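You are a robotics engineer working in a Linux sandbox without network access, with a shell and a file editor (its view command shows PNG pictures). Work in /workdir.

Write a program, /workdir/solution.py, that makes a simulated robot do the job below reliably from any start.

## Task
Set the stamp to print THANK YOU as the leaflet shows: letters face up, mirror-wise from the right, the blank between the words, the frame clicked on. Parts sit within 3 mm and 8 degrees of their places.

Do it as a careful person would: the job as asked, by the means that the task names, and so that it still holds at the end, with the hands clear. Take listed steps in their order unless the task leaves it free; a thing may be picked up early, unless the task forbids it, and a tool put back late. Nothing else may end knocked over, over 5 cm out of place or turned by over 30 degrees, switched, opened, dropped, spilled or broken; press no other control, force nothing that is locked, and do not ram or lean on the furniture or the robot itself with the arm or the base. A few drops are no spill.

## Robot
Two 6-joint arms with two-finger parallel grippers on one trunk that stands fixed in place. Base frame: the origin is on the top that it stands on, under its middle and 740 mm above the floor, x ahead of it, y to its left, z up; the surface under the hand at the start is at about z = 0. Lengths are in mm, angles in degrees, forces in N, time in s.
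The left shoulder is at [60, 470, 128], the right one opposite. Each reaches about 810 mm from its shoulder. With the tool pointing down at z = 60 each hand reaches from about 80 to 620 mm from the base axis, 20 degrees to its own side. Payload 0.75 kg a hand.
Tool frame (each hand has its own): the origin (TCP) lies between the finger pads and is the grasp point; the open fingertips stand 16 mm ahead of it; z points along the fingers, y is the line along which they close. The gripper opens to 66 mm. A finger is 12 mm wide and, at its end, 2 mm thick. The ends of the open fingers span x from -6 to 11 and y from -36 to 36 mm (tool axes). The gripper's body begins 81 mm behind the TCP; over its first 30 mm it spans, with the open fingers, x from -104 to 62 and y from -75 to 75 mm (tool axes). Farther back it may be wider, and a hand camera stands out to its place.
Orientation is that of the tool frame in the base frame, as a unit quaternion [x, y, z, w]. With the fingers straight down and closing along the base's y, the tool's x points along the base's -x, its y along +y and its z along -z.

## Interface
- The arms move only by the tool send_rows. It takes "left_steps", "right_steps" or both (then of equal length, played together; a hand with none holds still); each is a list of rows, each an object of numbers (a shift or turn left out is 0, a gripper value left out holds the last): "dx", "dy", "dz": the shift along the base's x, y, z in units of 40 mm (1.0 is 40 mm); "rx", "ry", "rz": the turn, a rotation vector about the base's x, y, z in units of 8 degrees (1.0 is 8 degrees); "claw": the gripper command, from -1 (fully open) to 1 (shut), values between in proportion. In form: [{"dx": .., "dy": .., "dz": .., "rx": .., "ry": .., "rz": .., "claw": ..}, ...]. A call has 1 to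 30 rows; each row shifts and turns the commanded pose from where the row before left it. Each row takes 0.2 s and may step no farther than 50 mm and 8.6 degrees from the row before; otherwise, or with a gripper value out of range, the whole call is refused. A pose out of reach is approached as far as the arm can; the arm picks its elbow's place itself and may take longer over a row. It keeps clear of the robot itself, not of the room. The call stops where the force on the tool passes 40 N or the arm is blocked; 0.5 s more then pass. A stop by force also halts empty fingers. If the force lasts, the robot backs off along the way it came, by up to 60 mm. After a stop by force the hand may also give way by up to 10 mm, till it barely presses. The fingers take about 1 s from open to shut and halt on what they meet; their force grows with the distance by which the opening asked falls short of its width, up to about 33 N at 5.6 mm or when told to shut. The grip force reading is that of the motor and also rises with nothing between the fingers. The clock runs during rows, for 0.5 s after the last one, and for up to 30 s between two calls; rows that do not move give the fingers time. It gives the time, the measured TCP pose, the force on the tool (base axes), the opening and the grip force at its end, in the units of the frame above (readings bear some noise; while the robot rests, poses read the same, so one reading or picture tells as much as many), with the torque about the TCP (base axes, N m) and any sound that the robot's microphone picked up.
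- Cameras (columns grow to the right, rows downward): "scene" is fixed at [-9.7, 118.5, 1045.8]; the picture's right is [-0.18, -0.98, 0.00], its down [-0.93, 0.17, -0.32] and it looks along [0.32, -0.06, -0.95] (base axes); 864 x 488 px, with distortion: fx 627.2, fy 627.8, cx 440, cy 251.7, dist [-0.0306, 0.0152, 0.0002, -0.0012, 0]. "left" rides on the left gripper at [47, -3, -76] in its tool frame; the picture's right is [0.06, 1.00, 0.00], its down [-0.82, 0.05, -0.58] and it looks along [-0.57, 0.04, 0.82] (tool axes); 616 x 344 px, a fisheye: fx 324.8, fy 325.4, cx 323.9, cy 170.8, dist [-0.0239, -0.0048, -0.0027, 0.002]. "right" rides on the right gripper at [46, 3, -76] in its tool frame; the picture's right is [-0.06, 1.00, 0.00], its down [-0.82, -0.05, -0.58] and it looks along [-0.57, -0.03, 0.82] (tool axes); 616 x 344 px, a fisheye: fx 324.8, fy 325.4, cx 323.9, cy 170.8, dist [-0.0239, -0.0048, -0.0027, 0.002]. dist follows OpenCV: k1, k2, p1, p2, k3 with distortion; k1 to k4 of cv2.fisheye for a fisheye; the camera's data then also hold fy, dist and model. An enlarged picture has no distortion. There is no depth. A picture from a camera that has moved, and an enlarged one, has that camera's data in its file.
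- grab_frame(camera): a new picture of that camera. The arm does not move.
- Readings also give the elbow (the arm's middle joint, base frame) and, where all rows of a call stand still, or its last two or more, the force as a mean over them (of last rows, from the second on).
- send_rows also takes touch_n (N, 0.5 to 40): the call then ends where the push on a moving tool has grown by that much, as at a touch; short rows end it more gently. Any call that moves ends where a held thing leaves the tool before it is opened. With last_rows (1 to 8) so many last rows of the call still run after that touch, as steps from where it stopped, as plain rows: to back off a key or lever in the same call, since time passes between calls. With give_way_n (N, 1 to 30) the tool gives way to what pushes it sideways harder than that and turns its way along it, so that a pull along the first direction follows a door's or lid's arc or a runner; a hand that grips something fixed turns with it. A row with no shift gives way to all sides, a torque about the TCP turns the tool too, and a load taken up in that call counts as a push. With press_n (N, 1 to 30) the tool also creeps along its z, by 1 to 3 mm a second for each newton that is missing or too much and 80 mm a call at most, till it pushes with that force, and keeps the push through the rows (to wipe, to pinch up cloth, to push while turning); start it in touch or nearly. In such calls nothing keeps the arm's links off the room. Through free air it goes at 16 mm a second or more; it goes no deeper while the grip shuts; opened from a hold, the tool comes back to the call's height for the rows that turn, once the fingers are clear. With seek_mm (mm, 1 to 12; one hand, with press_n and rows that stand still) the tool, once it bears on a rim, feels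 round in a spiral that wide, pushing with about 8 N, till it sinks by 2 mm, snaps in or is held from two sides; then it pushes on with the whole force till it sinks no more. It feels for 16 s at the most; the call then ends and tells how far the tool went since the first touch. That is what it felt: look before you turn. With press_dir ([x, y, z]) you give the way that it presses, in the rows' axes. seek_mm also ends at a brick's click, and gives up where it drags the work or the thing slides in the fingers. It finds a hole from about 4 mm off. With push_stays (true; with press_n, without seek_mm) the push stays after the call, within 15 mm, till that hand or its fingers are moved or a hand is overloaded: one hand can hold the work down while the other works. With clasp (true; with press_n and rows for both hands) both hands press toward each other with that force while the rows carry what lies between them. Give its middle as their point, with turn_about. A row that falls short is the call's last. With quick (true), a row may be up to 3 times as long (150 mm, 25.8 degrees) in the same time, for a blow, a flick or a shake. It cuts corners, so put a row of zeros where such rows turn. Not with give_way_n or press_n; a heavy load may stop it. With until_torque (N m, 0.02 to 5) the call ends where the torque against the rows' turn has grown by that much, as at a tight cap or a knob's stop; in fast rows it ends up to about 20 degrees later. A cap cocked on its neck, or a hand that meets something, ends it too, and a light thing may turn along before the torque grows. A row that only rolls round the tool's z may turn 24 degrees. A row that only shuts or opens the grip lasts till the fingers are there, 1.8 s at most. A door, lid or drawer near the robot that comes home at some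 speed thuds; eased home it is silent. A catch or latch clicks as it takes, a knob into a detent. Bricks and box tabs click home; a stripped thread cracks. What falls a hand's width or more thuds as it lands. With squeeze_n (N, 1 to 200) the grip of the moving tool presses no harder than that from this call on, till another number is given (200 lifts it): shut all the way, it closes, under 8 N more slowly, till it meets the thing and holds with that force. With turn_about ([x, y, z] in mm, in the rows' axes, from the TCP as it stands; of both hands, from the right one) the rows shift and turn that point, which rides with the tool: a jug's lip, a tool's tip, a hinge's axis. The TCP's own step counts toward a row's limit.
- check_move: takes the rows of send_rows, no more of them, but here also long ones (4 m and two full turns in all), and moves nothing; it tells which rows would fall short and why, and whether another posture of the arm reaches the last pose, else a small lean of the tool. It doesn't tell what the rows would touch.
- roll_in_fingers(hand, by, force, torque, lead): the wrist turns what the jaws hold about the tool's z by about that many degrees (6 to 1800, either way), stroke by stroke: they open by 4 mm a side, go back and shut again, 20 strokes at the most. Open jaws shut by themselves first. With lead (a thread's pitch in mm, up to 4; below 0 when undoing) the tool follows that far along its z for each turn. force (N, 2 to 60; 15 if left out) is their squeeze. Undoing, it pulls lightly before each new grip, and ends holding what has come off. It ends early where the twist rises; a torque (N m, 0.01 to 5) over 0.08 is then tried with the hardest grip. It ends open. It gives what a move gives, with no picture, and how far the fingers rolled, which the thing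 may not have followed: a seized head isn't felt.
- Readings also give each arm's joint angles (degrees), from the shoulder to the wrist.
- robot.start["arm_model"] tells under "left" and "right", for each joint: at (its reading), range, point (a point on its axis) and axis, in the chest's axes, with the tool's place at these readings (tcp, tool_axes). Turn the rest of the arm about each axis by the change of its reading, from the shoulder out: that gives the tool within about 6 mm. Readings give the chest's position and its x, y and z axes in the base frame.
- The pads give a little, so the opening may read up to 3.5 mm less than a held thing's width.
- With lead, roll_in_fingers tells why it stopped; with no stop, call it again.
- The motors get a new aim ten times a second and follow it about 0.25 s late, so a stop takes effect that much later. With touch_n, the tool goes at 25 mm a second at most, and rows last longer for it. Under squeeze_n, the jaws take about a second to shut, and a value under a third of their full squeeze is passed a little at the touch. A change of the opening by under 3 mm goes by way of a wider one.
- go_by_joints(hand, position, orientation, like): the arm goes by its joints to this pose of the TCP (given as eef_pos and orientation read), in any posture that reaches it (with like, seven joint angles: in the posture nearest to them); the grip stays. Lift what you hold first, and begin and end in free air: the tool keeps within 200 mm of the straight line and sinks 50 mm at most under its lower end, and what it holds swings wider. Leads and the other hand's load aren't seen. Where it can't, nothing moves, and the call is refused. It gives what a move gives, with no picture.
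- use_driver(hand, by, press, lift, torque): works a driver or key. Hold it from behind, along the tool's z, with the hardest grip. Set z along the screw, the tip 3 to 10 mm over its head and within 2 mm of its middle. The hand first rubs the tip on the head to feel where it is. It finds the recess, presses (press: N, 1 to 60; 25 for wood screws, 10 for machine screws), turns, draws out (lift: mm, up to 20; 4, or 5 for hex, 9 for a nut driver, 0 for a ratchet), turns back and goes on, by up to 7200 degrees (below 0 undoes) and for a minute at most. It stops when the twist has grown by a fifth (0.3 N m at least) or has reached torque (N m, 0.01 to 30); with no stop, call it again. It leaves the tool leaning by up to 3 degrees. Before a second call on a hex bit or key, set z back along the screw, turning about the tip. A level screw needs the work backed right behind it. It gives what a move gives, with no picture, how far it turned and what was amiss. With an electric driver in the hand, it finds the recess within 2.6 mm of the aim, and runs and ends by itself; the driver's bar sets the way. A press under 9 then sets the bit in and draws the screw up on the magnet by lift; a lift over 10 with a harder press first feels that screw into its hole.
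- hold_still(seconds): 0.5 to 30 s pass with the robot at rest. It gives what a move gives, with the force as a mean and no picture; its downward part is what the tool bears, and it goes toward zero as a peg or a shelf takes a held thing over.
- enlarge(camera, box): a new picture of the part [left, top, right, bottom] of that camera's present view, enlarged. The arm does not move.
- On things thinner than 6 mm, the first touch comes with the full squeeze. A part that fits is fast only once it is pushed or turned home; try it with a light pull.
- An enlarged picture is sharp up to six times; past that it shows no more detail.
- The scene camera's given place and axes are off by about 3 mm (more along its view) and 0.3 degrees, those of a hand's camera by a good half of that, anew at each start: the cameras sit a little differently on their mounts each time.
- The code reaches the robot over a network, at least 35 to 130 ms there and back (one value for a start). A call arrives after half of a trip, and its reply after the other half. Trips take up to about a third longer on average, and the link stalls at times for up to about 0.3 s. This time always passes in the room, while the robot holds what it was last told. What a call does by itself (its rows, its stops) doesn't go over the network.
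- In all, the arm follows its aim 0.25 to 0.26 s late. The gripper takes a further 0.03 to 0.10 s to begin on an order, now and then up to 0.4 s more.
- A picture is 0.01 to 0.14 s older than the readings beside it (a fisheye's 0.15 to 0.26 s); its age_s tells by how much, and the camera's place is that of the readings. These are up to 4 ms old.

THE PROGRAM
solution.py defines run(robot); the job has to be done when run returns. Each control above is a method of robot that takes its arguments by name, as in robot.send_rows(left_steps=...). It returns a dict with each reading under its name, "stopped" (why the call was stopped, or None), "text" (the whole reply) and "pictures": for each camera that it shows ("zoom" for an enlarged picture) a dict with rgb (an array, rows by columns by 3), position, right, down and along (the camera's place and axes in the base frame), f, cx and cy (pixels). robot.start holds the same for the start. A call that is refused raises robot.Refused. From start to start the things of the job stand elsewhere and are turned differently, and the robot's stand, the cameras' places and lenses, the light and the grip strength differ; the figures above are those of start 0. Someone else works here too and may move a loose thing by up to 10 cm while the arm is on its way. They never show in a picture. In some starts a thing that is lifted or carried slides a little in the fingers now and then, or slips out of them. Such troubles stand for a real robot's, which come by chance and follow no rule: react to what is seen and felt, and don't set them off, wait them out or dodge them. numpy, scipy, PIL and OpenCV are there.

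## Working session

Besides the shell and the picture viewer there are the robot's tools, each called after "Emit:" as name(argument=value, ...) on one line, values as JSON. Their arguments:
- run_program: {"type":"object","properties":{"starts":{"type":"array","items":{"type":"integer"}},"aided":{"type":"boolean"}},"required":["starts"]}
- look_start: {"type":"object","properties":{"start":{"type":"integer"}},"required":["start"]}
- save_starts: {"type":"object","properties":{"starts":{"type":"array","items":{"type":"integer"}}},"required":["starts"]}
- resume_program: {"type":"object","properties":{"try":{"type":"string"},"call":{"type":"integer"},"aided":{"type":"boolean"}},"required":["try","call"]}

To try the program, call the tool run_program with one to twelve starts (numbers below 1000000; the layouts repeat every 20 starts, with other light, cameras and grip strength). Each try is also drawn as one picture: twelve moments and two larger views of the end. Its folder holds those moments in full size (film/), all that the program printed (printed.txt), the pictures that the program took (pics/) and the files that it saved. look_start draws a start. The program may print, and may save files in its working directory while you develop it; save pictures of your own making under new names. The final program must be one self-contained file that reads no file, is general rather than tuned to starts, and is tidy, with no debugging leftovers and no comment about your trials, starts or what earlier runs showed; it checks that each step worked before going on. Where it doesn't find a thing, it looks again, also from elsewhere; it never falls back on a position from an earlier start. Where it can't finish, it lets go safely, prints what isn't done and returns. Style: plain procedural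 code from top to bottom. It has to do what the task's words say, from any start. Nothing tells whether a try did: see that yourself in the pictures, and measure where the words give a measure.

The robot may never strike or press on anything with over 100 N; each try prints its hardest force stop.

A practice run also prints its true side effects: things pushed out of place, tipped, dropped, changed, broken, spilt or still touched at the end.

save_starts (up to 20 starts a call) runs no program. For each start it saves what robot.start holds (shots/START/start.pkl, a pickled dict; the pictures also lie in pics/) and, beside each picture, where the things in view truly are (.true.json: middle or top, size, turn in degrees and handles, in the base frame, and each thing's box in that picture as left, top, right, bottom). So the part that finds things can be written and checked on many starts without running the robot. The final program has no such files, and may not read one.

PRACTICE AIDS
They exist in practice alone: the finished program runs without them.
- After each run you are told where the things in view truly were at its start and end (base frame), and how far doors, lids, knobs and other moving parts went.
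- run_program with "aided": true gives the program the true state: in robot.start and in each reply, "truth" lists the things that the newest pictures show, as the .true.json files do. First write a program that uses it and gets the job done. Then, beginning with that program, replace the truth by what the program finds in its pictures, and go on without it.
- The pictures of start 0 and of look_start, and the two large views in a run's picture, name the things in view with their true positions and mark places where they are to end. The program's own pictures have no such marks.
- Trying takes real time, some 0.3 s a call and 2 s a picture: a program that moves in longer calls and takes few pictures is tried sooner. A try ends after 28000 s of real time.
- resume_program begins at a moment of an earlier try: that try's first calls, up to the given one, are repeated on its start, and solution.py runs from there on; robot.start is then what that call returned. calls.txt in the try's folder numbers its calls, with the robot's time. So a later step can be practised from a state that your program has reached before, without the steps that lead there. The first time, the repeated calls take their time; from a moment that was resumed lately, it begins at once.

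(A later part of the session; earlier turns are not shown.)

```bash
cd /workdir && cat dev/src/30_vision.py dev/src/40_motion.py
```

```text
# ---------------------------------------------------------------- fitting shapes to pictures

# How far a fit may shift along and turn about the base's x, y and z.
FREE = 10, 10, 10, 5, 5, 10
RESTING = 10, 10, .02, .02, .02, 10
LOOSE = 10, 10, 5, 20, 20, 20
PADDING = 130


def make_view(picture):
    axes = np.array([picture["right"], picture["down"], picture["along"]]).T
    return Record(camera=pose(picture["position"], Rotation.from_matrix(axes).as_matrix()),
                  image=picture["rgb"].astype(np.float32), blurred={}, maps={},
                  focal=picture["f"], centre=np.array([picture["cx"], picture["cy"]]),
                  masked=np.zeros(picture["rgb"].shape[:2], np.uint8), covers=[])


def project(view, points):
    local = (np.asarray(points) - view.camera[:3, 3]) @ view.camera[:3, :3]
    return view.focal * local[..., :2] / np.maximum(local[..., 2:], 1) + view.centre


def back_project(view, pixel, z):
    ray = view.camera[:3, :3] @ np.r_[(pixel - view.centre) / view.focal, 1]
    return view.camera[:3, 3] + ray * (z - view.camera[2, 3]) / ray[2]


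def pixels_per_mm(view, point):
    return view.focal / max(1, (point - view.camera[:3, 3]) @ view.camera[:3, 2])


def in_sight(view, points):
    """Which points lie in the picture, clear of the fingers and of the parts that cover them."""
    pixels = project(view, points)
    seen = ((pixels > 3) & (pixels < np.array(view.masked.shape[::-1]) - 4)).all(1)
    seen[seen] = view.masked[tuple(pixels[seen].astype(int).T[::-1])] == 0
    for part, T in view.covers:
        seen &= ~hidden(part, apply(inv(T), points), apply(inv(T), view.camera[:3, 3]))
    return seen


def hidden(part, points, eye):
    rays = eye - points + 1e-9
    behind = np.zeros(len(points), bool)
    for low, high in part.boxes:
        a, b = (low - points) / rays, (high - points) / rays
        behind |= np.maximum(np.minimum(a, b).max(1), 0) < np.minimum(np.maximum(a, b).min(1), 1)
    return behind


def visible_edges(view, part, T):
    """Where the part's edges should show: points, pixels, normals in the picture and weights."""
    eye = apply(inv(T), view.camera[:3, 3])
    place, along, face1, face2, radius, weight = np.split(part.edges, [3, 6, 9, 12, 13], axis=1)
    sight = (eye - place) / norm(eye - place, axis=1, keepdims=True)
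    facing = np.sort([(face1 * sight).sum(1), (face2 * sight).sum(1)], axis=0)
    side = np.cross(along, sight)
    side *= np.sign((side * (face1 + face2)).sum(1, keepdims=True)) / (norm(side, axis=1, keepdims=True) + 1e-9)
    crease = facing[0] > 0
    local = place + radius * np.where(crease[:, None], (face1 + face2) * .707, side)
    keep = (facing[1] > .03) & ~(crease & (facing[0] < .12)) & ~hidden(part, local, eye)
    points = apply(T, local[keep])
    pixels = project(view, points)
    tangent = project(view, points + .1 * along[keep] @ T[:3, :3].T) - pixels
    normals = tangent[:, ::-1] * [1, -1] / (norm(tangent, axis=1, keepdims=True) + 1e-9)
    return points, pixels, normals, weight[keep, 0]


def sample(image, pixels):
    pixels = pixels.astype(np.float32)
    return cv2.remap(image, pixels[..., 0], pixels[..., 1], cv2.INTER_LINEAR, borderMode=cv2.BORDER_REPLICATE)


def stress_colour(change):
    grey = change.mean(-1, keepdims=True)
    return (grey + 2 * (change - grey)) / np.sqrt(3)


def nearest_edges(view, pixels, normals, spread, scale):
    """For each pixel, how far along its normal the likeliest edge lies, and how distinct that is."""
    step = max(.7, spread / 4)
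    reach = int(np.ceil(2.5 * spread / step))
    level = round(2 * np.log2(step)) if step > 1.2 else 0
    if level not in view.blurred:
        view.blurred[level] = cv2.GaussianBlur(view.image, (0, 0), .55 * 2 ** (level / 2)) if level else view.image
    offsets = np.arange(-reach - 1, reach + 2) * step
    line = pixels[:, None] + normals[:, None] * offsets[:, None]
    aside = normals[:, None, ::-1] * [1, -1] * scale
    colours = np.mean([sample(view.blurred[level], line + k * aside) for k in (-.5, -.25, 0, .25, .5)], axis=0)
    slope = norm(stress_colour(colours[:, 2:] - colours[:, :-2]), axis=2) / (colours.mean((1, 2))[:, None] + 25)
    clarity = slope ** 2 / (slope ** 2 + .05 ** 2)
    before, middle, after = slope[:, :-2], slope[:, 1:-1], slope[:, 2:]
    offsets = offsets[2:-2]
    appeal = clarity[:, 1:-1] * middle ** .25 * (middle >= before) * (middle > after)
    appeal *= np.exp(-.5 * (offsets / spread) ** 2)
    best = np.arange(len(pixels)), appeal.argmax(1)
    bend = np.minimum(before[best] - 2 * middle[best] + after[best], -1e-6)
    fraction = np.clip(.5 * (before[best] - after[best]) / bend, -.5, .5)
    return offsets[best[1]] + step * fraction, clarity[:, 1:-1][best] * (appeal[best] > 0)


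def fit(view, part, start, slack=FREE, first_spread=1.5):
    """Move a pose till the part's edges lie on the picture's. The score is the share of edges found."""
    T, prior = start, np.diag(1 / np.square(slack, dtype=float))
    eye, axes = view.camera[:3, 3], view.camera[:3, :3]
    for spread in np.geomspace(first_spread, .15, 7):
        points, pixels, normals, weights = visible_edges(view, part, T)
        seen = in_sight(view, points)
        if seen.sum() < 15:
            return Record(pose=start, score=0, share=0)
        points, pixels, normals, weights = points[seen], pixels[seen], normals[seen], weights[seen]
        scale = pixels_per_mm(view, points.mean(0))
        spread = max(1, spread * scale)
        offsets, clarity = nearest_edges(view, pixels, normals, spread, scale)
        local = (points - eye) @ axes
        pull = np.c_[normals, -(normals * local[:, :2]).sum(1) / local[:, 2]] * view.focal / local[:, 2:] @ axes.T
        slopes = np.c_[pull, np.radians(np.cross(points - T[:3, 3], pull))]
        back, errors = difference(start, T), offsets
        for width in spread * np.array([1, 1, .5, .5, .5]):
            trust = weights * clarity / (1 + (errors / width) ** 2) ** 2 / (2 * spread ** 2)
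            step = np.linalg.solve(slopes.T * trust @ slopes + prior, slopes.T @ (trust * offsets) + prior @ back)
            errors = offsets - slopes @ step
        T = moved(T, step)
    found = clarity * np.exp(-.5 * (errors / max(1, .15 * scale)) ** 2)
    return Record(pose=T, score=found @ weights / weights.sum(), share=seen.mean())


def edge_maps(view, zoom):
    """For each of twelve directions, how much each pixel of the shrunk picture looks like such an edge."""
    if zoom not in view.maps:
        small = cv2.resize(view.image, None, fx=zoom, fy=zoom, interpolation=cv2.INTER_AREA)
        small = cv2.GaussianBlur(small, (0, 0), .6)
        light = cv2.blur(small.mean(2), (7, 7))[..., None] + 25
        dx, dy = (stress_colour(cv2.Sobel(small, -1, *order) / 4 / light) for order in ((1, 0), (0, 1)))
        power = (dx * dx + dy * dy).sum(2)
        strength = power / (power + .08 ** 2) * (cv2.dilate(cv2.resize(view.masked, small.shape[1::-1]), None) == 0)
        double = np.arctan2(2 * (dx * dy).sum(2), (dx * dx - dy * dy).sum(2))
        maps = [cv2.GaussianBlur(strength * (np.cos(off) + np.cos(2 * off)) / 2, (0, 0), .7)
                for off in (double - k * np.pi / 6 for k in range(12))]
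        view.maps[zoom] = np.pad(np.float32(maps), ((0, 0), (PADDING, PADDING), (PADDING, PADDING)))
    return view.maps[zoom]


def slide_search(view, part, guesses, reach, detail=1.6, peaks=1):
    """Slide each guess up to reach mm over the picture, seen at detail px a mm; gives (score, pose), best first."""
    middle = np.mean([apply(T, part.edges[:, :3].mean(0)) for T in guesses], axis=0)
    scale = pixels_per_mm(view, middle)
    zoom = 2 ** (np.clip(round(3 * np.log2(detail / scale)), -15, 0) / 3)
    margin = min(int(reach * zoom * scale) + 2, PADDING // 2)
    windows = sliding_window_view(edge_maps(view, zoom), (2 * margin + 1,) * 2, axis=(1, 2))
    sparse = Record(edges=part.edges[::len(part.edges) // 400 + 1], boxes=part.boxes)
    found = []
    for T in guesses:
        _, pixels, normals, weights = visible_edges(view, sparse, T)
        cells = np.round((pixels + .5) * zoom - .5).astype(int) + PADDING - margin
        near = ((cells >= 0) & (cells < windows.shape[2:0:-1])).all(1)
        if near.sum() < 15:
            continue
        directions = np.round(np.arctan2(normals[near, 1], normals[near, 0]) * 12 / np.pi).astype(int) % 12
        scores = np.tensordot(np.float32(weights[near] / weights.sum()),
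                              windows[directions, cells[near, 1], cells[near, 0]], 1)
        for _ in range(peaks):
            _, score, _, cell = cv2.minMaxLoc(scores)
            place = back_project(view, project(view, middle) + (np.array(cell) - margin) / zoom, middle[2])
            found.append((score, pose(place - middle) @ T))
            cv2.circle(scores, cell, 6, -1, -1)
    return sorted(found, key=lambda hit: -hit[0])


def merit(found):
    return found.score * min(1, .5 + found.share)


def locate(view, part, guesses, reach, slack=FREE, tries=4, peaks=1, detail=1.6):
    """The best fit of the part near any of the guesses."""
    starts = slide_search(view, part, guesses, reach, detail, peaks)[:tries]
    fits = [fit(view, part, T, slack, 2.4 / detail) for _, T in starts]
    return max(fits, key=merit, default=Record(pose=guesses[0], score=0, share=0))


def read_letter(view, T):
    """The letter on a block at this pose, the pose with that letter's "up", and how clear the reading is."""
    sight = apply(inv(T), view.camera[:3, 3]) - LETTER_HEIGHT * EZ
    sight /= norm(sight)
    x, y = np.meshgrid(*[np.arange(-37, 38) / 5] * 2)
    face = apply(T, np.dstack([x, y, np.full(x.shape, LETTER_HEIGHT)]))
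    if sight[2] < .3 or in_sight(view, face[10:-10:5, 10:-10:5].reshape(-1, 3)).mean() < .9:
        return None, T, 0
    sharpness = pixels_per_mm(view, T[:3, 3]) * sight[2]
    patch = sample(view.image, project(view, face))[..., 0]
    dark, light = np.percentile(patch[16:-16, 16:-16], (8, 92))
    if dark > .72 * light:
        return "blank", T, min(1, sharpness / 3)
    ranking = []
    for letter, yaw in product(GLYPHS, range(0, 360, 90 if T[2, 2] > .9 else 180)):
        stencil = np.zeros((59, 59), np.uint8)
        for depth in (0, .55, 1.1):
            outlines = [line @ turn(yaw * EZ)[:2, :2].T + depth * sight[:2] / sight[2] for line in GLYPHS[letter]]
            stencil |= cv2.fillPoly(stencil * 0, [np.int32(16 * (5 * line + 29)) for line in outlines], 255, 8, 4)
        stencil = cv2.GaussianBlur(-stencil.astype(np.float32), (0, 0), .8 + 3 / sharpness)
        ranking.append((cv2.matchTemplate(patch, stencil, cv2.TM_CCOEFF_NORMED).max(), letter, yaw))
    likeness, letter, yaw = max(ranking)
    rival = max(other for other, name, _ in ranking if name != letter)
    clarity = float(np.clip(min((likeness - .5) / .3, (likeness - rival) / .08, sharpness / 1.5), 0, 1))
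    return (letter, T @ spin(yaw * EZ), clarity) if clarity > .15 else (None, T, 0)
# ---------------------------------------------------------------- moving the arms
# The joints trail their command by a sag plus or minus a slack, and their readings are off by
# a bias. Sag and slack are learnt from the readings, the bias from the hand camera.

JOINTS = [0, 1, 3, 4, 5, 6]
DOWN = np.diag([-1., 1, -1])
FULL_OPENING = 66.0
WRIST_TO_TOOL = 199.7
LONGEST_STRETCH = 597.0
CARRY_HEIGHT = 66.0


class Mishap(Exception):
    """A move was stopped, or a thing is not where it should be."""


def make_arm(start, hand):
    model = start["arm_model"][hand]
    at, limits, points, axes = (np.array(model[key], float)[JOINTS] for key in ("at", "range", "point", "axis"))
    chest = pose(start["chest position"], Rotation.from_matrix(np.transpose(start["chest axes"])).as_matrix())
    tool = pose(model["tcp"], Rotation.from_matrix(np.transpose(model["tool_axes"])).as_matrix())
    arm = Record(hand=hand, side=1 if hand == "left" else -1, at=at, limits=limits,
                 points=apply(chest, points), axes=axes / norm(axes, axis=1, keepdims=True) @ chest[:3, :3].T,
                 tool=chest @ tool, bias=np.zeros(6), doubt=np.diag(np.square([1.2, 1.2, 1.2, 4, 4, 4])),
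                 sag=np.array([0, -1, -.5, 0, -.15, 0]), slack=np.array([.33, .65, .5, .1, .15, .25]),
                 load=None, held=None, grip=None)
    take_reading(arm, start)
    arm.mount = inv(forward(arm, arm.joints)[0]) @ make_view(start["pictures"][hand]).camera
    return arm


def forward(arm, joints):
    """The tool's pose at these joint angles, and its change per degree of each joint."""
    T, points, axes = np.eye(4), [], []
    for point, axis, change in zip(arm.points, arm.axes, joints - arm.at):
        points.append(apply(T, point))
        axes.append(T[:3, :3] @ axis)
        rotation = turn(axis * change)
        T = T @ pose(point - rotation @ point, rotation)
    T = T @ arm.tool
    return T, np.c_[np.radians(np.cross(axes, T[:3, 3] - np.array(points))), axes].T


def inverse(arm, T, joints):
    for _ in range(25):
        now, slopes = forward(arm, joints)
        step = np.linalg.solve(slopes, difference(T, now))
        joints = joints + step * min(1, 25 / (abs(step).max() + 1e-9))
        if abs(step).max() < .01:
            break
    return joints


def wrist(T):
    return T[:3, 3] - WRIST_TO_TOOL * T[:3, 2]


def stretch(arm, T):
    return norm(wrist(T) - arm.points[1])


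def posture(arm, T, margin=0):
    """The true joint angles that hold the tool at T with the elbow up, or None."""
    if stretch(arm, T) > LONGEST_STRETCH:
        return None
    out = wrist(T) - arm.points[1]
    joints = np.array([-np.degrees(np.arctan2(out[1], out[0])), 30, 60, 0, 90, 0])
    joints[5] = -heading(inv(forward(arm, joints)[0]) @ T)
    joints = (inverse(arm, T, joints) + 180) % 360 - 180
    inside = (abs(joints - arm.bias - arm.limits.mean(1)) < np.ptp(arm.limits, axis=1) / 2 - margin).all()
    return joints if inside and norm(difference(T, forward(arm, joints)[0])) < .1 else None


def take_reading(arm, reply):
    """The joint angles are rounded more coarsely than the tool's place, which refines them."""
    joints = np.array(reply[arm.hand + "_joint angles"])[JOINTS]
    T, slopes = forward(arm, joints)
    arm.joints = joints + np.linalg.pinv(slopes[:3]) @ (reply[arm.hand + "_eef_pos"] - T[:3, 3])
    arm.opening = reply[arm.hand + "_gripper_width"]


def tool_pose(arm):
    return forward(arm, arm.joints + arm.bias)[0]


def go_home(job, arm):
    """Go out of the scene camera's view by an absolute order, which makes the commanded pose known."""
    arm.command = home(arm)
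    quaternion = Rotation.from_matrix(arm.command[:3, :3]).as_quat()
    take_reading(arm, job.robot.go_by_joints(hand=arm.hand, position=arm.command[:3, 3].tolist(),
                                             orientation=quaternion.tolist()))


def home(arm):
    return pose(arm.points[1] + [220, 20 * arm.side, 130], DOWN)


def send(job, arm, aims, opening=None, rest=0, **options):
    """Command these poses one after the other, then rest for some rows."""
    rows = []
    for aim in aims:
        step = difference(aim, arm.command)
        count = int(max(norm(step[:3]) / 49, norm(step[3:]) / 8.4)) + 1
        rows += [step / count / [40, 40, 40, 8, 8, 8]] * count
        arm.command = aim
    rows = [dict(zip(("dx", "dy", "dz", "rx", "ry", "rz"), map(float, row))) for row in rows + [np.zeros(6)] * rest]
    if opening is not None:
        rows[0]["claw"] = float(1 - 2 * opening / FULL_OPENING)
    for first in range(0, len(rows), 30):
        reply = job.robot.send_rows(**{arm.hand + "_steps": rows[first:first + 30]}, **options)
        take_reading(arm, reply)
        job.clicked |= "snap" in reply["text"]
        if reply["stopped"]:
            arm.command = forward(arm, arm.joints)[0]
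            raise Mishap(reply["stopped"])


def follow(job, arm, path, free=True, **options):
    """Lead the joints through these true angles; in free air, learn how they trail."""
    joints, way, aims = arm.joints, np.zeros(6), []
    lead = inverse(arm, arm.command, joints) - joints
    for target in path:
        target = target - arm.bias
        moving = abs(target - joints) > .02
        way = np.where(moving, np.sign(target - joints), way)
        lead = np.where(moving, arm.sag + way * arm.slack, lead)
        joints = np.where(moving, target, joints)
        aims.append(forward(arm, joints + lead)[0])
    send(job, arm, aims, **options)
    if free:
        short = np.clip(joints - arm.joints, -.5, .5) * abs(way)
        arm.sag = arm.sag + .4 * short
        arm.slack = np.clip(arm.slack + .2 * way * short, .05, 1.2)


def within_reach(arm, T):
    out = wrist(T) - arm.points[1]
    return pose(out * min(0, LONGEST_STRETCH / norm(out) - 1)) @ T


def line(arm, joints, goal, stride):
    """Joint angles along the straight way from a posture to a pose nearby."""
    start, path = forward(arm, joints)[0], []
    step = difference(goal, start)
    count = int(max(norm(step[:3]) / stride, norm(step[3:]) / 6)) + 1
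    for share in np.arange(1, count + 1) / count:
        joints = inverse(arm, within_reach(arm, moved(start, step * share)), joints)
        path.append(joints)
    return path


def glide(job, arm, *goals, stride=20, **options):
    path = [arm.joints + arm.bias]
    for goal in goals:
        path += line(arm, path[-1], goal, stride)
    follow(job, arm, path[1:], **options)


def steer(job, arm, goals, **options):
    """Bring the held part to these poses by turning the wrist, which has little slack, and sinking."""
    tool, joints, path = tool_pose(arm), arm.joints + arm.bias, []
    for goal in goals:
        pivot = pose(wrist(tool))
        twist = difference(goal, tool @ arm.held)[5]
        tool = pivot @ spin(twist * EZ) @ inv(pivot) @ tool
        place = (tool @ arm.held)[:3, 3]
        tilt = np.degrees(np.cross(EZ, goal[:3, 3] - place) / (place[2] - pivot[2, 3]))
        tool = pivot @ spin(tilt) @ inv(pivot) @ tool
        tool = raised(tool, goal[2, 3] - (tool @ arm.held)[2, 3])
        joints = inverse(arm, within_reach(arm, tool), joints)
        path.append(joints)
    follow(job, arm, path, **options)


def sweep(arm, start, goal):
    """Joint angles between two postures: the tool goes straight and turns as the joints do."""
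    a, b = forward(arm, start)[0], forward(arm, goal)[0]
    turns = [forward(arm, start + (goal - start) * share)[0] for share in np.linspace(0, 1, 5)]
    turning = sum(norm(difference(x, y)[3:]) for x, y in zip(turns, turns[1:]))
    count = int(max(norm(b[:3, 3] - a[:3, 3]) / 38, turning / 7.5)) + 1
    path = []
    for share in np.arange(1, count + 1) / count:
        joints = start + (goal - start) * share
        T = pose(a[:3, 3] + (b[:3, 3] - a[:3, 3]) * share, forward(arm, joints)[0][:3, :3])
        path.append(inverse(arm, within_reach(arm, T), joints))
    return path


def climb(arm, joints, pull):
    """Joint angles from a posture up to the carrying height, and then some way toward the open table."""
    T = forward(arm, joints)[0]
    lowest = apply(T, hand_points(30)[:, :3])[:, 2].min()
    if arm.load:
        lowest = min(lowest, apply(T @ arm.held, corners_of(arm.load))[:, 2].min())
    path = [joints]
    if lowest < CARRY_HEIGHT - 3:
        T = raised(T, CARRY_HEIGHT - lowest)
        path += line(arm, joints, T, 26)
    if pull:
        toward = np.r_[(260, 200 * arm.side) - T[:2, 3], 0]
        path += line(arm, path[-1], pose(toward * min(1, pull / norm(toward))) @ T, 38)
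    return path


def travel(job, arm, goal, **options):
    """Go to a pose by way of the carrying height, turning where there is room; the other arm makes way."""
    if job.busy not in (None, arm):
        park(job, job.busy)
    job.busy, end = arm, posture(arm, goal)
    if end is None:
        raise Mishap("a pose is out of reach")
    walls, routes = obstacles(job, arm.load), []
    for pull in (0, 60, 120, 200):
        out, back = climb(arm, arm.joints + arm.bias, pull), climb(arm, end, pull)
        across = sweep(arm, out[-1], back[-1])
        gap = min(clearance(walls, forward(arm, joints)[0], 40) for joints in across)
        routes.append((gap, out[1:] + across + back[-2::-1]))
        if gap > 6:
            break
    follow(job, arm, max(routes, key=lambda route: route[0])[1], **options)


def park(job, arm):
    travel(job, arm, home(arm), opening=None if arm.load else FULL_OPENING)
    job.busy = None


def hand_view(job, arm, points, margin=15):
    """An enlarged picture of the hand camera around these points, with the fingers masked."""
    lens = job.robot.start["pictures"][arm.hand]
    local = apply(inv(tool_pose(arm) @ arm.mount), points)
    aside = norm(local[:, :2], axis=1, keepdims=True) + 1e-9
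    pixels = lens["f"] * np.arctan2(aside, local[:, 2:]) * local[:, :2] / aside + [lens["cx"], lens["cy"]]
    size = np.array(lens["rgb"].shape[1::-1])
    side = np.clip(np.ptp(pixels, axis=0).max() + 2 * margin * lens["f"] / np.median(local[:, 2]), 110, size[1])
    low = np.clip((pixels.min(0) + pixels.max(0) - side) / 2, 0, size - side)
    box = [int(value) for value in (*low, *(low + side))]
    view = make_view(job.robot.enlarge(camera=arm.hand, box=box)["pictures"]["zoom"])
    arm.joints = inverse(arm, view.camera @ inv(arm.mount), arm.joints)
    view.camera = tool_pose(arm) @ arm.mount
    for side in (1, -1):
        inner = arm.opening / 2 + 1
        finger = np.vstack([corners((-2.5, inner, 16), (9.5, inner + 3, 16)),
                            corners((-19, inner + 2, -60), (28, inner + 30, -60))]) * [1, side, 1]
        outline = cv2.convexHull(project(view, apply(tool_pose(arm), finger)).astype(np.int32))
        cv2.fillConvexPoly(view.masked, outline, 1)
    return view


def calibrate_mount(job, arm):
    """Find where the hand camera truly sits from how it sees the open fingers."""
    part = fingers_shape(arm.opening)
    view, tool = hand_view(job, arm, apply(tool_pose(arm), part.edges[:, :3])), tool_pose(arm)
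    view.masked[:] = 0
    guesses = [pose(depth * view.camera[:3, 2]) @ tool for depth in (-8, -4, 0, 4, 8)]
    found = locate(view, part, guesses, 4, (4, 4, 4, .05, .05, .05))
    if found.score > .5:
        arm.mount = inv(found.pose) @ view.camera


def learn_bias(arm, seen, known, spread):
    """Update the joints' bias from a part seen at one pose and known to be at another.

    Gives the part's pose as seen with the new bias.
    """
    tool, slopes = forward(arm, arm.joints + arm.bias)
    slopes[:3] += np.radians(np.cross(slopes[3:].T, seen[:3, 3] - tool[:3, 3])).T
    arm.doubt = arm.doubt + np.diag(np.square([.1, .15, .15, .3, .3, .3]))
    gain = arm.doubt @ slopes.T @ inv(slopes @ arm.doubt @ slopes.T + np.diag(np.square(spread)))
    arm.bias = arm.bias + gain @ difference(known, seen)
    arm.doubt = arm.doubt - gain @ slopes @ arm.doubt
    return tool_pose(arm) @ inv(tool) @ seen
```

```bash
cd /workdir && cat dev/src/45_plan.py dev/src/50_survey.py
```

```text
# ---------------------------------------------------------------- choosing grips and places

WORK_AREA = (40, -410), (520, 410)
LOOK_BACK = pose((5, 0, -60))


def grid(step, area=WORK_AREA):
    axes = [np.linspace(a, b, 2 * int(np.ceil((b - a) / step)) + 1)[1::2] for a, b in zip(*area)]
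    return np.array([(x, y, 0) for x, y in product(*axes)])


def board_margin(job, points):
    """How far inside the board's outline the points lie."""
    return (BOARD_BOX[1][:2] - abs(apply(inv(job.board), points)[..., :2])).min(-1)


def surface(job, point):
    return BOARD_HEIGHT if board_margin(job, point) > 0 else 0.


def lying_on(height, T, points=BLOCK_CORNERS):
    """The pose, lowered or lifted till the lowest of its points is at this height."""
    return raised(T, height - apply(T, points)[:, 2].min())


def known_parts(job, ignored=None):
    """The shapes and poses of the things that have been found."""
    things = [thing for thing in job.blocks + [job.frame] if thing is not None and thing is not ignored]
    parts = [(holder_shape(job.seated), job.holder), (leaflet_shape(), job.leaflet)]
    return [part for part in parts if part[1] is not None] + [(shape_of(thing), thing.pose) for thing in things]


def obstacles(job, ignored=None, floor=True):
    """Boxes to keep out of. Beside the work area, nothing has been looked at, so the hands stay high there."""
    boxes = [(T, *box) for part, T in known_parts(job, ignored) + [(board_shape(), job.board)] for box in part.boxes]
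    boxes += [(np.eye(4), (-45, -45, 0), (45, 45, 90)), (np.eye(4), (-25, -25, 0), (25, 25, 900))]
    if job.leaflet is not None:
        boxes.append((job.leaflet, (-216, 20, -60), (216, 311, 6)))
    for arm in job.arms:
        foot = pose(arm.points[1] * [1, 1, 0])
        boxes += [(foot, (-60, -60, 0), (60, 60, 165)), (foot, (-85, -85, 0), (85, 85, 20))]
        side = max([WORK_AREA[1][1]] + [arm.side * block.pose[1, 3] + 30 for block in job.blocks])
        boxes.append((pose((350, arm.side * (side + 200), 0)), (-160, -200, 0), (250, 200, 52)))
    if floor:
        boxes += [(np.eye(4), (-900, -900, -500), (900, 900, 0)), (job.board, *BOARD_BOX)]
    poses, lows, highs = (np.array(column, float) for column in zip(*boxes))
    return Record(into=inv(poses), middles=(lows + highs) / 2, halves=(highs - lows) / 2, efforts={})


def distances(walls, points):
    local = points @ walls.into[:, :3, :3].transpose(0, 2, 1) + (walls.into[:, :3, 3] - walls.middles)[:, None]
    outside = np.maximum(abs(local) - walls.halves[:, None], 0)
    return np.sqrt(np.einsum("knj,knj->kn", outside, outside).min(0))


def clearance(walls, T, opening):
    points = hand_points(opening)
    return (distances(walls, apply(T, points[:, :3])) - points[:, 3]).min()


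@cache
def block_grips():
    """Poses of the tool on a block. Only those that close along its y leave room for its neighbours."""
    grips = []
    for yaw, pitch, back in product((0, 90, 180, 270), range(-180, 180, 6), (0, 4)):
        across = yaw % 180 == 90
        height = 14 + 7 * np.cos(np.radians(pitch)) if across else 21
        if across or abs(pitch) <= 96:
            tool = pose(height * EZ, turn(yaw * EZ) @ turn(pitch * EY) @ DOWN) @ pose((-3, 0, -10.5 - back))
            grips.append(Record(pose=tool, opening=26, width=14, inserts=not across and abs(pitch) <= 24,
                                cost=2 * back + .3 * np.clip(pitch, 0, 24)))
    return grips


@cache
def frame_grips():
    return [Record(pose=pose((x, 0, -depth), turn(yaw * EZ) @ turn(pitch * EY) @ DOWN) @ pose((-3, 0, -16)),
                   opening=54, width=39, inserts=True, cost=.4 * abs(x) + abs(pitch) + 4 * (7 - depth))
            for x, yaw, pitch, depth in product((0, -25, 25, -50, 50), (0, 180), (0, -12, 12, -22), (7, 4))]


def grips_of(thing):
    return frame_grips() if thing.name == "frame" else block_grips()


def at_carrying_height(T):
    return raised(T, max(0, CARRY_HEIGHT + 30 - T[2, 3]))


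def strain(arm, T):
    """The cost of leaning the tool and of stretching the arm."""
    lean, reach = np.degrees(np.arccos(np.clip(-T[2, 2], -1, 1))), stretch(arm, at_carrying_height(T))
    if lean > 46 or reach > LONGEST_STRETCH - 5:
        return np.inf
    return lean / 3 + max(0, lean - 30) + .7 * max(0, reach - 550)


def hindrance(walls, arm, T, opening):
    """The cost of coming near other things with the tool at T or on its way there."""
    key = arm.hand, opening, T.round(2).tobytes()
    if key not in walls.efforts:
        gap = min(clearance(walls, way, opening) for way in (T, T @ pose(-20 * EZ), T @ LOOK_BACK, raised(T, 30)))
        possible = gap > .5 and all(posture(arm, way, 10) is not None for way in (T, at_carrying_height(T)))
        walls.efforts[key] = 30 / gap if possible else np.inf
    return walls.efforts[key]


def cheapest(walls, options):
    """The best of the options (cost, arm, opening, tool poses, anything), with its whole cost; or None."""
    rough = [cost + sum(strain(arm, T) for T in poses) for cost, arm, _, poses, _ in options]
    lowest, best = np.inf, None
    for number in np.argsort(rough):
        cost = rough[number]
        if cost >= lowest:
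            break
        _, arm, opening, poses, detail = options[number]
        for T in poses:
            cost += hindrance(walls, arm, T, opening) if cost < lowest else 0
        if cost < lowest:
            lowest, best = cost, Record(cost=cost, arm=arm, poses=poses, detail=detail)
    return best


def holds(job, thing, T, test=lambda grip: True):
    return [(arm, grip) for arm, grip in product(job.arms, grips_of(thing))
            if test(grip) and (T[2, :3] @ grip.pose[:3, 2]) < -.69 and strain(arm, T @ grip.pose) < np.inf]


def plan_insertion(job, walls, thing, T, seats):
    """The best way to take a thing that lies at T straight to one of its seats in the holder."""
    above = pose(4 * EZ) if thing.name == "frame" else np.eye(4)
    return cheapest(walls, [(grip.cost, arm, grip.opening, (T @ grip.pose, job.holder @ above @ goal @ grip.pose),
                             Record(grip=grip, seat=goal))
                            for arm, grip in holds(job, thing, T, lambda grip: grip.inserts) for goal in seats])


def free_poses(job, thing, tilts):
    """Poses in which a thing could rest on clear and level ground."""
    walls, points = obstacles(job, thing, floor=False), corners_of(thing)
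    outline, centring = shape_of(thing).edges[::12, :3], pose(-points.mean(0))
    places = grid(35, ((130, -260), (440, 260)))
    room = distances(walls, places + 20 * EZ)
    order = np.argsort(norm((places - [270, 0, 0]) * [.06, .12, 0], axis=1) - np.minimum(room, 75))
    chosen, poses = [], []
    for place in places[order]:
        if len(chosen) < 7 and all(norm(place - other) > 60 for other in chosen):
            fitting = []
            for tilt, yaw in product(tilts, range(0, 360, 30)):
                T = lying_on(surface(job, place), pose(place) @ spin(yaw * EZ) @ spin(tilt) @ centring, points)
                margins = board_margin(job, apply(T, outline))
                if (margins.min() > 10 or margins.max() < -14) and distances(walls, apply(T, outline)).min() > 14:
                    fitting.append(T)
            poses += fitting
            chosen += [place] * bool(fitting)
    return poses


def release_pose(thing, rest, held):
    """The tool's pose for setting a thing down; a block is left tipped, to right itself, where that saves lean."""
    tool, points = rest @ inv(held), corners_of(thing)
    lean = np.degrees(np.arctan2(tool[2, 0], -tool[2, 2]))
    tip = np.sign(lean) * np.clip(abs(lean) - 32, 0, 16)
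    middle = pose(apply(rest, points.mean(0)))
    tool = middle @ spin(-tip * tool[:3, 1]) @ inv(middle) @ tool
    tips = corners((-3, -10, 18), (9, 10, 18))
    return lying_on(apply(rest, points)[:, 2].min(), tool, np.vstack([apply(held, points), tips])), abs(tip)


def plan_transfer(job, walls, thing, targets):
    """The best way to set a thing down in one of the targets (cost of going on from there, pose)."""
    options = []
    for arm, grip in holds(job, thing, thing.pose):
        for cost, rest in targets:
            if rest[2, :3] @ grip.pose[:3, 2] < -.46:
                tool, tip = release_pose(thing, rest, inv(grip.pose))
                options.append((cost + tip + grip.cost, arm, grip.opening, (thing.pose @ grip.pose, tool),
                                Record(grip=grip, seat=None, rest=rest)))
    return cheapest(walls, options)


def plan_move(job, thing, seats):
    """Straight to the seat if that is easy; else by way of a free place, standing or, failing that, lying."""
    walls = obstacles(job, thing)
    direct = plan_insertion(job, walls, thing, thing.pose, seats)
    if direct and direct.cost < 65:
        return direct
    onward = [(plan_insertion(job, walls, thing, T, seats), T) for T in free_poses(job, thing, RESTING_TILTS[:1])]
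    targets = [(25 + plan.cost if seats else 0, T) for plan, T in onward if plan or not seats]
    plans = [plan for plan in (direct, plan_transfer(job, walls, thing, targets)) if plan]
    if plans or thing.name == "frame":
        return min(plans, key=lambda plan: plan.cost, default=None)
    targets = []
    for T in free_poses(job, thing, RESTING_TILTS[1:5])[::5]:
        righting = holds(job, thing, T, lambda grip: grip.pose[2, 2] < -.5)
        plan = cheapest(walls, [(0, arm, grip.opening, (T @ grip.pose,), None) for arm, grip in righting])
        targets += [(plan.cost, T)] if plan else []
    return plan_transfer(job, walls, thing, targets)


def plan_look(job, point, distance, arms, facing=EZ, along=None):
    """A pose from which a hand camera sees a point, if it can be from the side that faces a direction."""
    options = []
    for arm, yaw, pitch in product(arms, range(0, 360, 30), (-42, -28, -14, 0, 14)):
        T = pose(point, turn(yaw * EZ) @ turn(pitch * EY) @ DOWN) @ pose((.36 * distance - 20, 0, -distance))
        cost = 2 * max(0, angle((T @ arm.mount)[:3, 3] - point, facing) - 45) + 15 * (arm is not job.busy)
        cost += .05 * norm(difference(T, tool_pose(arm))[3:])
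        if along is not None:
            cost += 30 * abs(T[:3, 1] @ along)
        options.append((cost, arm, FULL_OPENING, (T,), None))
    return cheapest(obstacles(job), options)


# ---------------------------------------------------------------- finding the things

LEAFLET_AREA = (400, -300), (700, 300)
BLOCK_COUNT = len(WORD) + len(SPARES)


def headings(place, rest, yaws):
    return [pose(place) @ spin(yaw * EZ) @ rest for yaw in yaws]


def turned(T, yaws):
    return [moved(T, np.r_[0, 0, 0, yaw * EZ]) for yaw in yaws]


def middle_of(T):
    return apply(T, BLOCK_MIDDLE)


def resting_poses(place):
    """The ways in which a block can rest on a place, leaving out those that look alike."""
    return [T for tilt, stop in ((0 * EX, 180), (90 * EY, 360), (101 * EX, 360))
            for T in headings(place, lying_on(0, spin(tilt) @ pose(-BLOCK_MIDDLE)), range(0, stop, 15))]


def any_poses(middle):
    """Poses of a block, turned every way about its middle."""
    tilts = [(0, 0), (180, 0)] + list(product(range(26, 180, 32), range(0, 180, 45))) + [(90, 0)]
    return [T for tilt, roll in tilts
            for T in headings(middle, spin(tilt * EY) @ spin(roll * EZ) @ pose(-BLOCK_MIDDLE), range(0, 360, 20))]


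def stands_out(view, part, T):
    """From -1 to 1: how well the colours at the border of a large part's top suit that part."""
    if part.border is None:
        return 0
    inside, outside, tone = apply(T, part.border[0]), apply(T, part.border[1]), part.border[2]
    levels = np.log(sample(view.image, project(view, [inside, outside])) + 10) @ tone
    return np.mean(np.tanh((levels[0] - levels[1]) / .15) * in_sight(view, inside))


def search(view, part, rest, detail, places, yaws=range(0, 360, 5)):
    """The best fit of a large part that rests near any of the places."""
    def best(hits, count):
        return [T for _, T in sorted(hits, key=lambda hit: -hit[0] - .2 * stands_out(view, part, hit[1]))[:count]]

    hits = [hit for place in places for hit in slide_search(view, part, headings(place, rest, yaws), 65, detail)[:4]]
    for count, spacing, zoom in ((50, 1.5, 1), (16, .7, 2)):
        hits = [hit for T in best(hits, count) for hit in
                slide_search(view, part, turned(T, spacing * np.arange(-2, 3)), 8 / zoom / detail, zoom * detail)[:1]]
    fits = [fit(view, part, T, RESTING, 1.2 / detail) for T in best(hits, 8)]
    return max(fits, key=lambda found: merit(found) + .5 * stands_out(view, part, found.pose),
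               default=Record(pose=rest, score=0, share=0))


def refine(view, part, T, reach, slack=FREE, yaws=(0,)):
    """Fit a large part near a pose, from several heights and once more from the best fit."""
    guesses = [raised(guess, height) for guess in turned(T, yaws) for height in (-reach / 2, 0, reach / 2)]
    found = locate(view, part, guesses, reach, slack, 5, 1, min(1.6, 12 / reach))
    rolled = [found.pose @ spin(roll * EX) for roll in (-2.5, 0, 2.5)]
    return max([found] + [fit(view, part, start, slack) for start in rolled], key=merit)


def is_wooden(view, T):
    red, green, blue = sample(view.image, project(view, apply(T, corners((-4, -4, 5), (4, 4, 22))))[None])[0].mean(0)
    return red > 1.05 * green and red > 1.12 * blue


def gap_in_view(view, A, B):
    """How far apart two blocks seem in a picture, in mm."""
    return norm(project(view, middle_of(A)) - project(view, middle_of(B))) / pixels_per_mm(view, middle_of(A))


def identify(view, starts, slack):
    """Fit a block from some guesses and read its letter."""
    readings = []
    for found in sorted((fit(view, block_shape(None), T, slack, 2) for T in starts), key=merit)[-3:]:
        name, T, clarity = read_letter(view, found.pose)
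        plain = None
        if clarity < .3 or name == "blank":
            plain = fit(view, block_shape("blank"), found.pose, slack)
            found = max(found, plain, key=merit)
        else:
            found = fit(view, block_shape(name), T, slack)
        name, T, clarity = read_letter(view, found.pose)
        if name == "blank" and found is not plain:
            clarity *= .3
        score = merit(found) + .08 * clarity * (name != "blank") + .04 * T[2, 2]
        readings.append(Record(pose=T, name=name, clarity=clarity, score=score, share=found.share, checked=False))
    return max(readings, key=lambda block: block.score)


def find_blocks(view, guesses, reach, slack):
    """The blocks near these groups of guessed poses."""
    hits = [hit for group in guesses for hit in slide_search(view, block_shape(None), group, reach, 1.1, 2)]
    heaps, blocks = [], []
    for score, T in sorted((hit for hit in hits if hit[0] > .2), key=lambda hit: -hit[0])[:800]:
        heap = next((heap for heap in heaps if gap_in_view(view, heap[0], T) < 10), None)
        if heap is not None:
            heap.append(T)
        elif score > .26 and is_wooden(view, T) and in_sight(view, apply(T, BLOCK_CORNERS)).mean() > .25:
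            heaps.append([T])
    for heap in heaps:
        if all(gap_in_view(view, block.pose, heap[0]) > 14 for block in blocks if block.score > .75):
            standing = [T for T in heap[5:] if T[2, 2] > .9]
            blocks.append(identify(view, heap[:5] + standing[:2], slack))
    return distinct(view, [block for block in blocks if block.score > .7 and is_wooden(view, block.pose)])


def distinct(view, blocks):
    kept = []
    for block in sorted(blocks, key=lambda block: -block.score * (1 + block.share)):
        if all(gap_in_view(view, other.pose, block.pose) > 12 for other in kept):
            kept.append(block)
    return kept


def hide_behind_parts(job, view):
    """Leave out of a block's fit what the larger things and the seated letters cover."""
    view.covers = [(part, T) for part, T in known_parts(job) if all(T is not block.pose for block in job.blocks)]


def blocks_in(job, view, thorough):
    """All loose blocks in a picture; a thorough search also takes in those that lie on the holder or the frame."""
    hide_behind_parts(job, view)
    places = np.array([place + surface(job, place) * EZ for place in grid(60)])
    pixels, edge = project(view, places), 35 * np.array([[pixels_per_mm(view, place)] for place in places])
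    shown = ((pixels > -edge) & (pixels < view.masked.shape[::-1] + edge)).all(1) & (edge[:, 0] < 300)
    blocks = find_blocks(view, [resting_poses(place) for place in places[shown]], 33, RESTING)
    for T in (job.holder, job.frame and job.frame.pose) if thorough else ():
        if T is not None:
            tops = apply(T, [(x, 0, 12) for x in (-80, -27, 27, 80)])
            blocks += find_blocks(view, [any_poses(top) for top in tops[in_sight(view, tops + 20 * EZ)]], 30, LOOSE)
    return unseated(job, view, blocks)


def unseated(job, view, blocks):
    return [block for block in blocks
            if all(gap_in_view(view, job.holder @ seat(index), block.pose) > 9 for index in job.seated)]


def nearer_way_round(T, other):
    return min(T, T @ spin(180 * EZ), key=lambda way: norm(difference(way, other)[3:]))


def note_block(job, block):
    """Enter a block in the list, in place of what was known of it."""
    for old in list(job.blocks):
        near = norm(middle_of(old.pose) - middle_of(block.pose)) < 13
        if near and old.clarity > block.clarity and angle(old.pose[:3, 2], block.pose[:3, 2]) < 25:
            block.name, block.clarity, block.pose = old.name, old.clarity, nearer_way_round(block.pose, old.pose)
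        if near or (old.name == block.name and block.clarity > .8):
            job.blocks = [other for other in job.blocks if other is not old]
    job.blocks.append(block)


def scene_view(job, low, high):
    """An enlarged part of the scene camera's picture."""
    size = np.array(job.scene.masked.shape[::-1])
    box = [int(value) for value in (*np.clip(low, 0, size - 40), *np.clip(high, 40, size))]
    view = make_view(job.robot.enlarge(camera="scene", box=box)["pictures"]["zoom"])
    view.camera = job.levelling @ view.camera
    return view


def scene_closeup(job, part, T):
    pixels = project(job.scene, apply(T, part.edges[:, :3]))
    return scene_view(job, pixels.min(0) - 20, pixels.max(0) + 20)


def scene_tiles(job):
    """Enlarged pictures that cover the work area."""
    places = grid(30)
    places = places[in_sight(job.scene, places)]
    pixels, scale = project(job.scene, places), pixels_per_mm(job.scene, places.mean(0))
    size = np.array(job.scene.masked.shape[::-1]) * max(scale / 2.1, 1 / 6)
    overlap = 40 * scale
    low, high = pixels.min(0) - overlap / 2, pixels.max(0) + overlap / 2
    counts = np.maximum(np.ceil((high - low - overlap) / (size - overlap)), 1).astype(int)
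    for corner in product(*map(np.linspace, low, high - size, counts)):
        if (abs(pixels - corner - size / 2) < size / 2 - overlap / 2).all(1).any():
            yield scene_view(job, corner, corner + size)


def level_scene(job):
    """Find the board, and correct the scene camera's pose so that the board lies flat on the table."""
    whole = scene_view(job, (0, 0), job.scene.masked.shape[::-1])
    found = search(whole, board_shape(), pose(BOARD_HEIGHT * EZ), .15, grid(110), range(0, 180, 4))
    found = fit(scene_closeup(job, board_shape(), found.pose), board_shape(), found.pose, (8, 8, 8, .3, .3, 1), 6)
    job.board = pose((*found.pose[:2, 3], BOARD_HEIGHT), turn(heading(found.pose) * EZ))
    if found.score > .5:
        job.levelling = job.board @ inv(found.pose)


def find_leaflet(job, view):
    found = search(view, leaflet_shape(), spin(60 * EX), .15, grid(110, LEAFLET_AREA), range(-130, -49, 4))
    if merit(found) > .45 and stands_out(view, leaflet_shape(), found.pose) > .15:
        job.leaflet = found.pose


def find_large(view, part, height, places, closeup):
    """The pose of the holder or the frame, or None."""
    rough = search(view, part, pose(height * EZ), .3, places)
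    view = closeup(part, rough.pose)
    found = refine(view, part, rough.pose, 12, yaws=(-2, 0, 2))
    return found.pose if merit(found) > .68 and (not part.border or stands_out(view, part, found.pose) > .2) else None


def find_holder_and_frame(job, view, places, closeup):
    if job.holder is None:
        job.holder = find_large(view, holder_shape(job.seated), HOLDER_HEIGHT + 7, places, closeup)
    for height in (BOARD_HEIGHT + BATTEN_HEIGHT + FRAME_THICKNESS, 50):
        if job.frame is None:
            T = find_large(view, frame_shape(), height, places, closeup)
            job.frame = None if T is None else Record(name="frame", pose=T)


def survey(job, thorough):
    """Find the things with the scene camera; the arms are out of its way."""
    whole = scene_view(job, (0, 0), job.scene.masked.shape[::-1])
    find_leaflet(job, whole)
    job.holder = None
    if not any(arm.load is job.frame for arm in job.arms if arm.load):
        job.frame = None
    find_holder_and_frame(job, whole, grid(110), lambda part, T: scene_closeup(job, part, T))
    if job.holder is not None or not job.seated:
        blocks = [block for view in scene_tiles(job) for block in blocks_in(job, view, thorough)]
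        for block in distinct(job.scene, blocks)[::-1]:
            note_block(job, block)
    places = grid(150)
    spots = places[:, None] + grid(30, ((-75, -75), (75, 75)))
    hide_behind_parts(job, whole)
    brightness = sample(whole.image, project(whole, spots)).mean(2)
    open_to_view = in_sight(whole, spots.reshape(-1, 3)).reshape(brightness.shape)
    open_to_view &= brightness > .55 * np.median(brightness)
    promise = 400 * open_to_view.mean(1) if job.last_seen is None else norm(places - job.last_seen, axis=1)
    job.unsearched = list(places[np.argsort(promise)])
```

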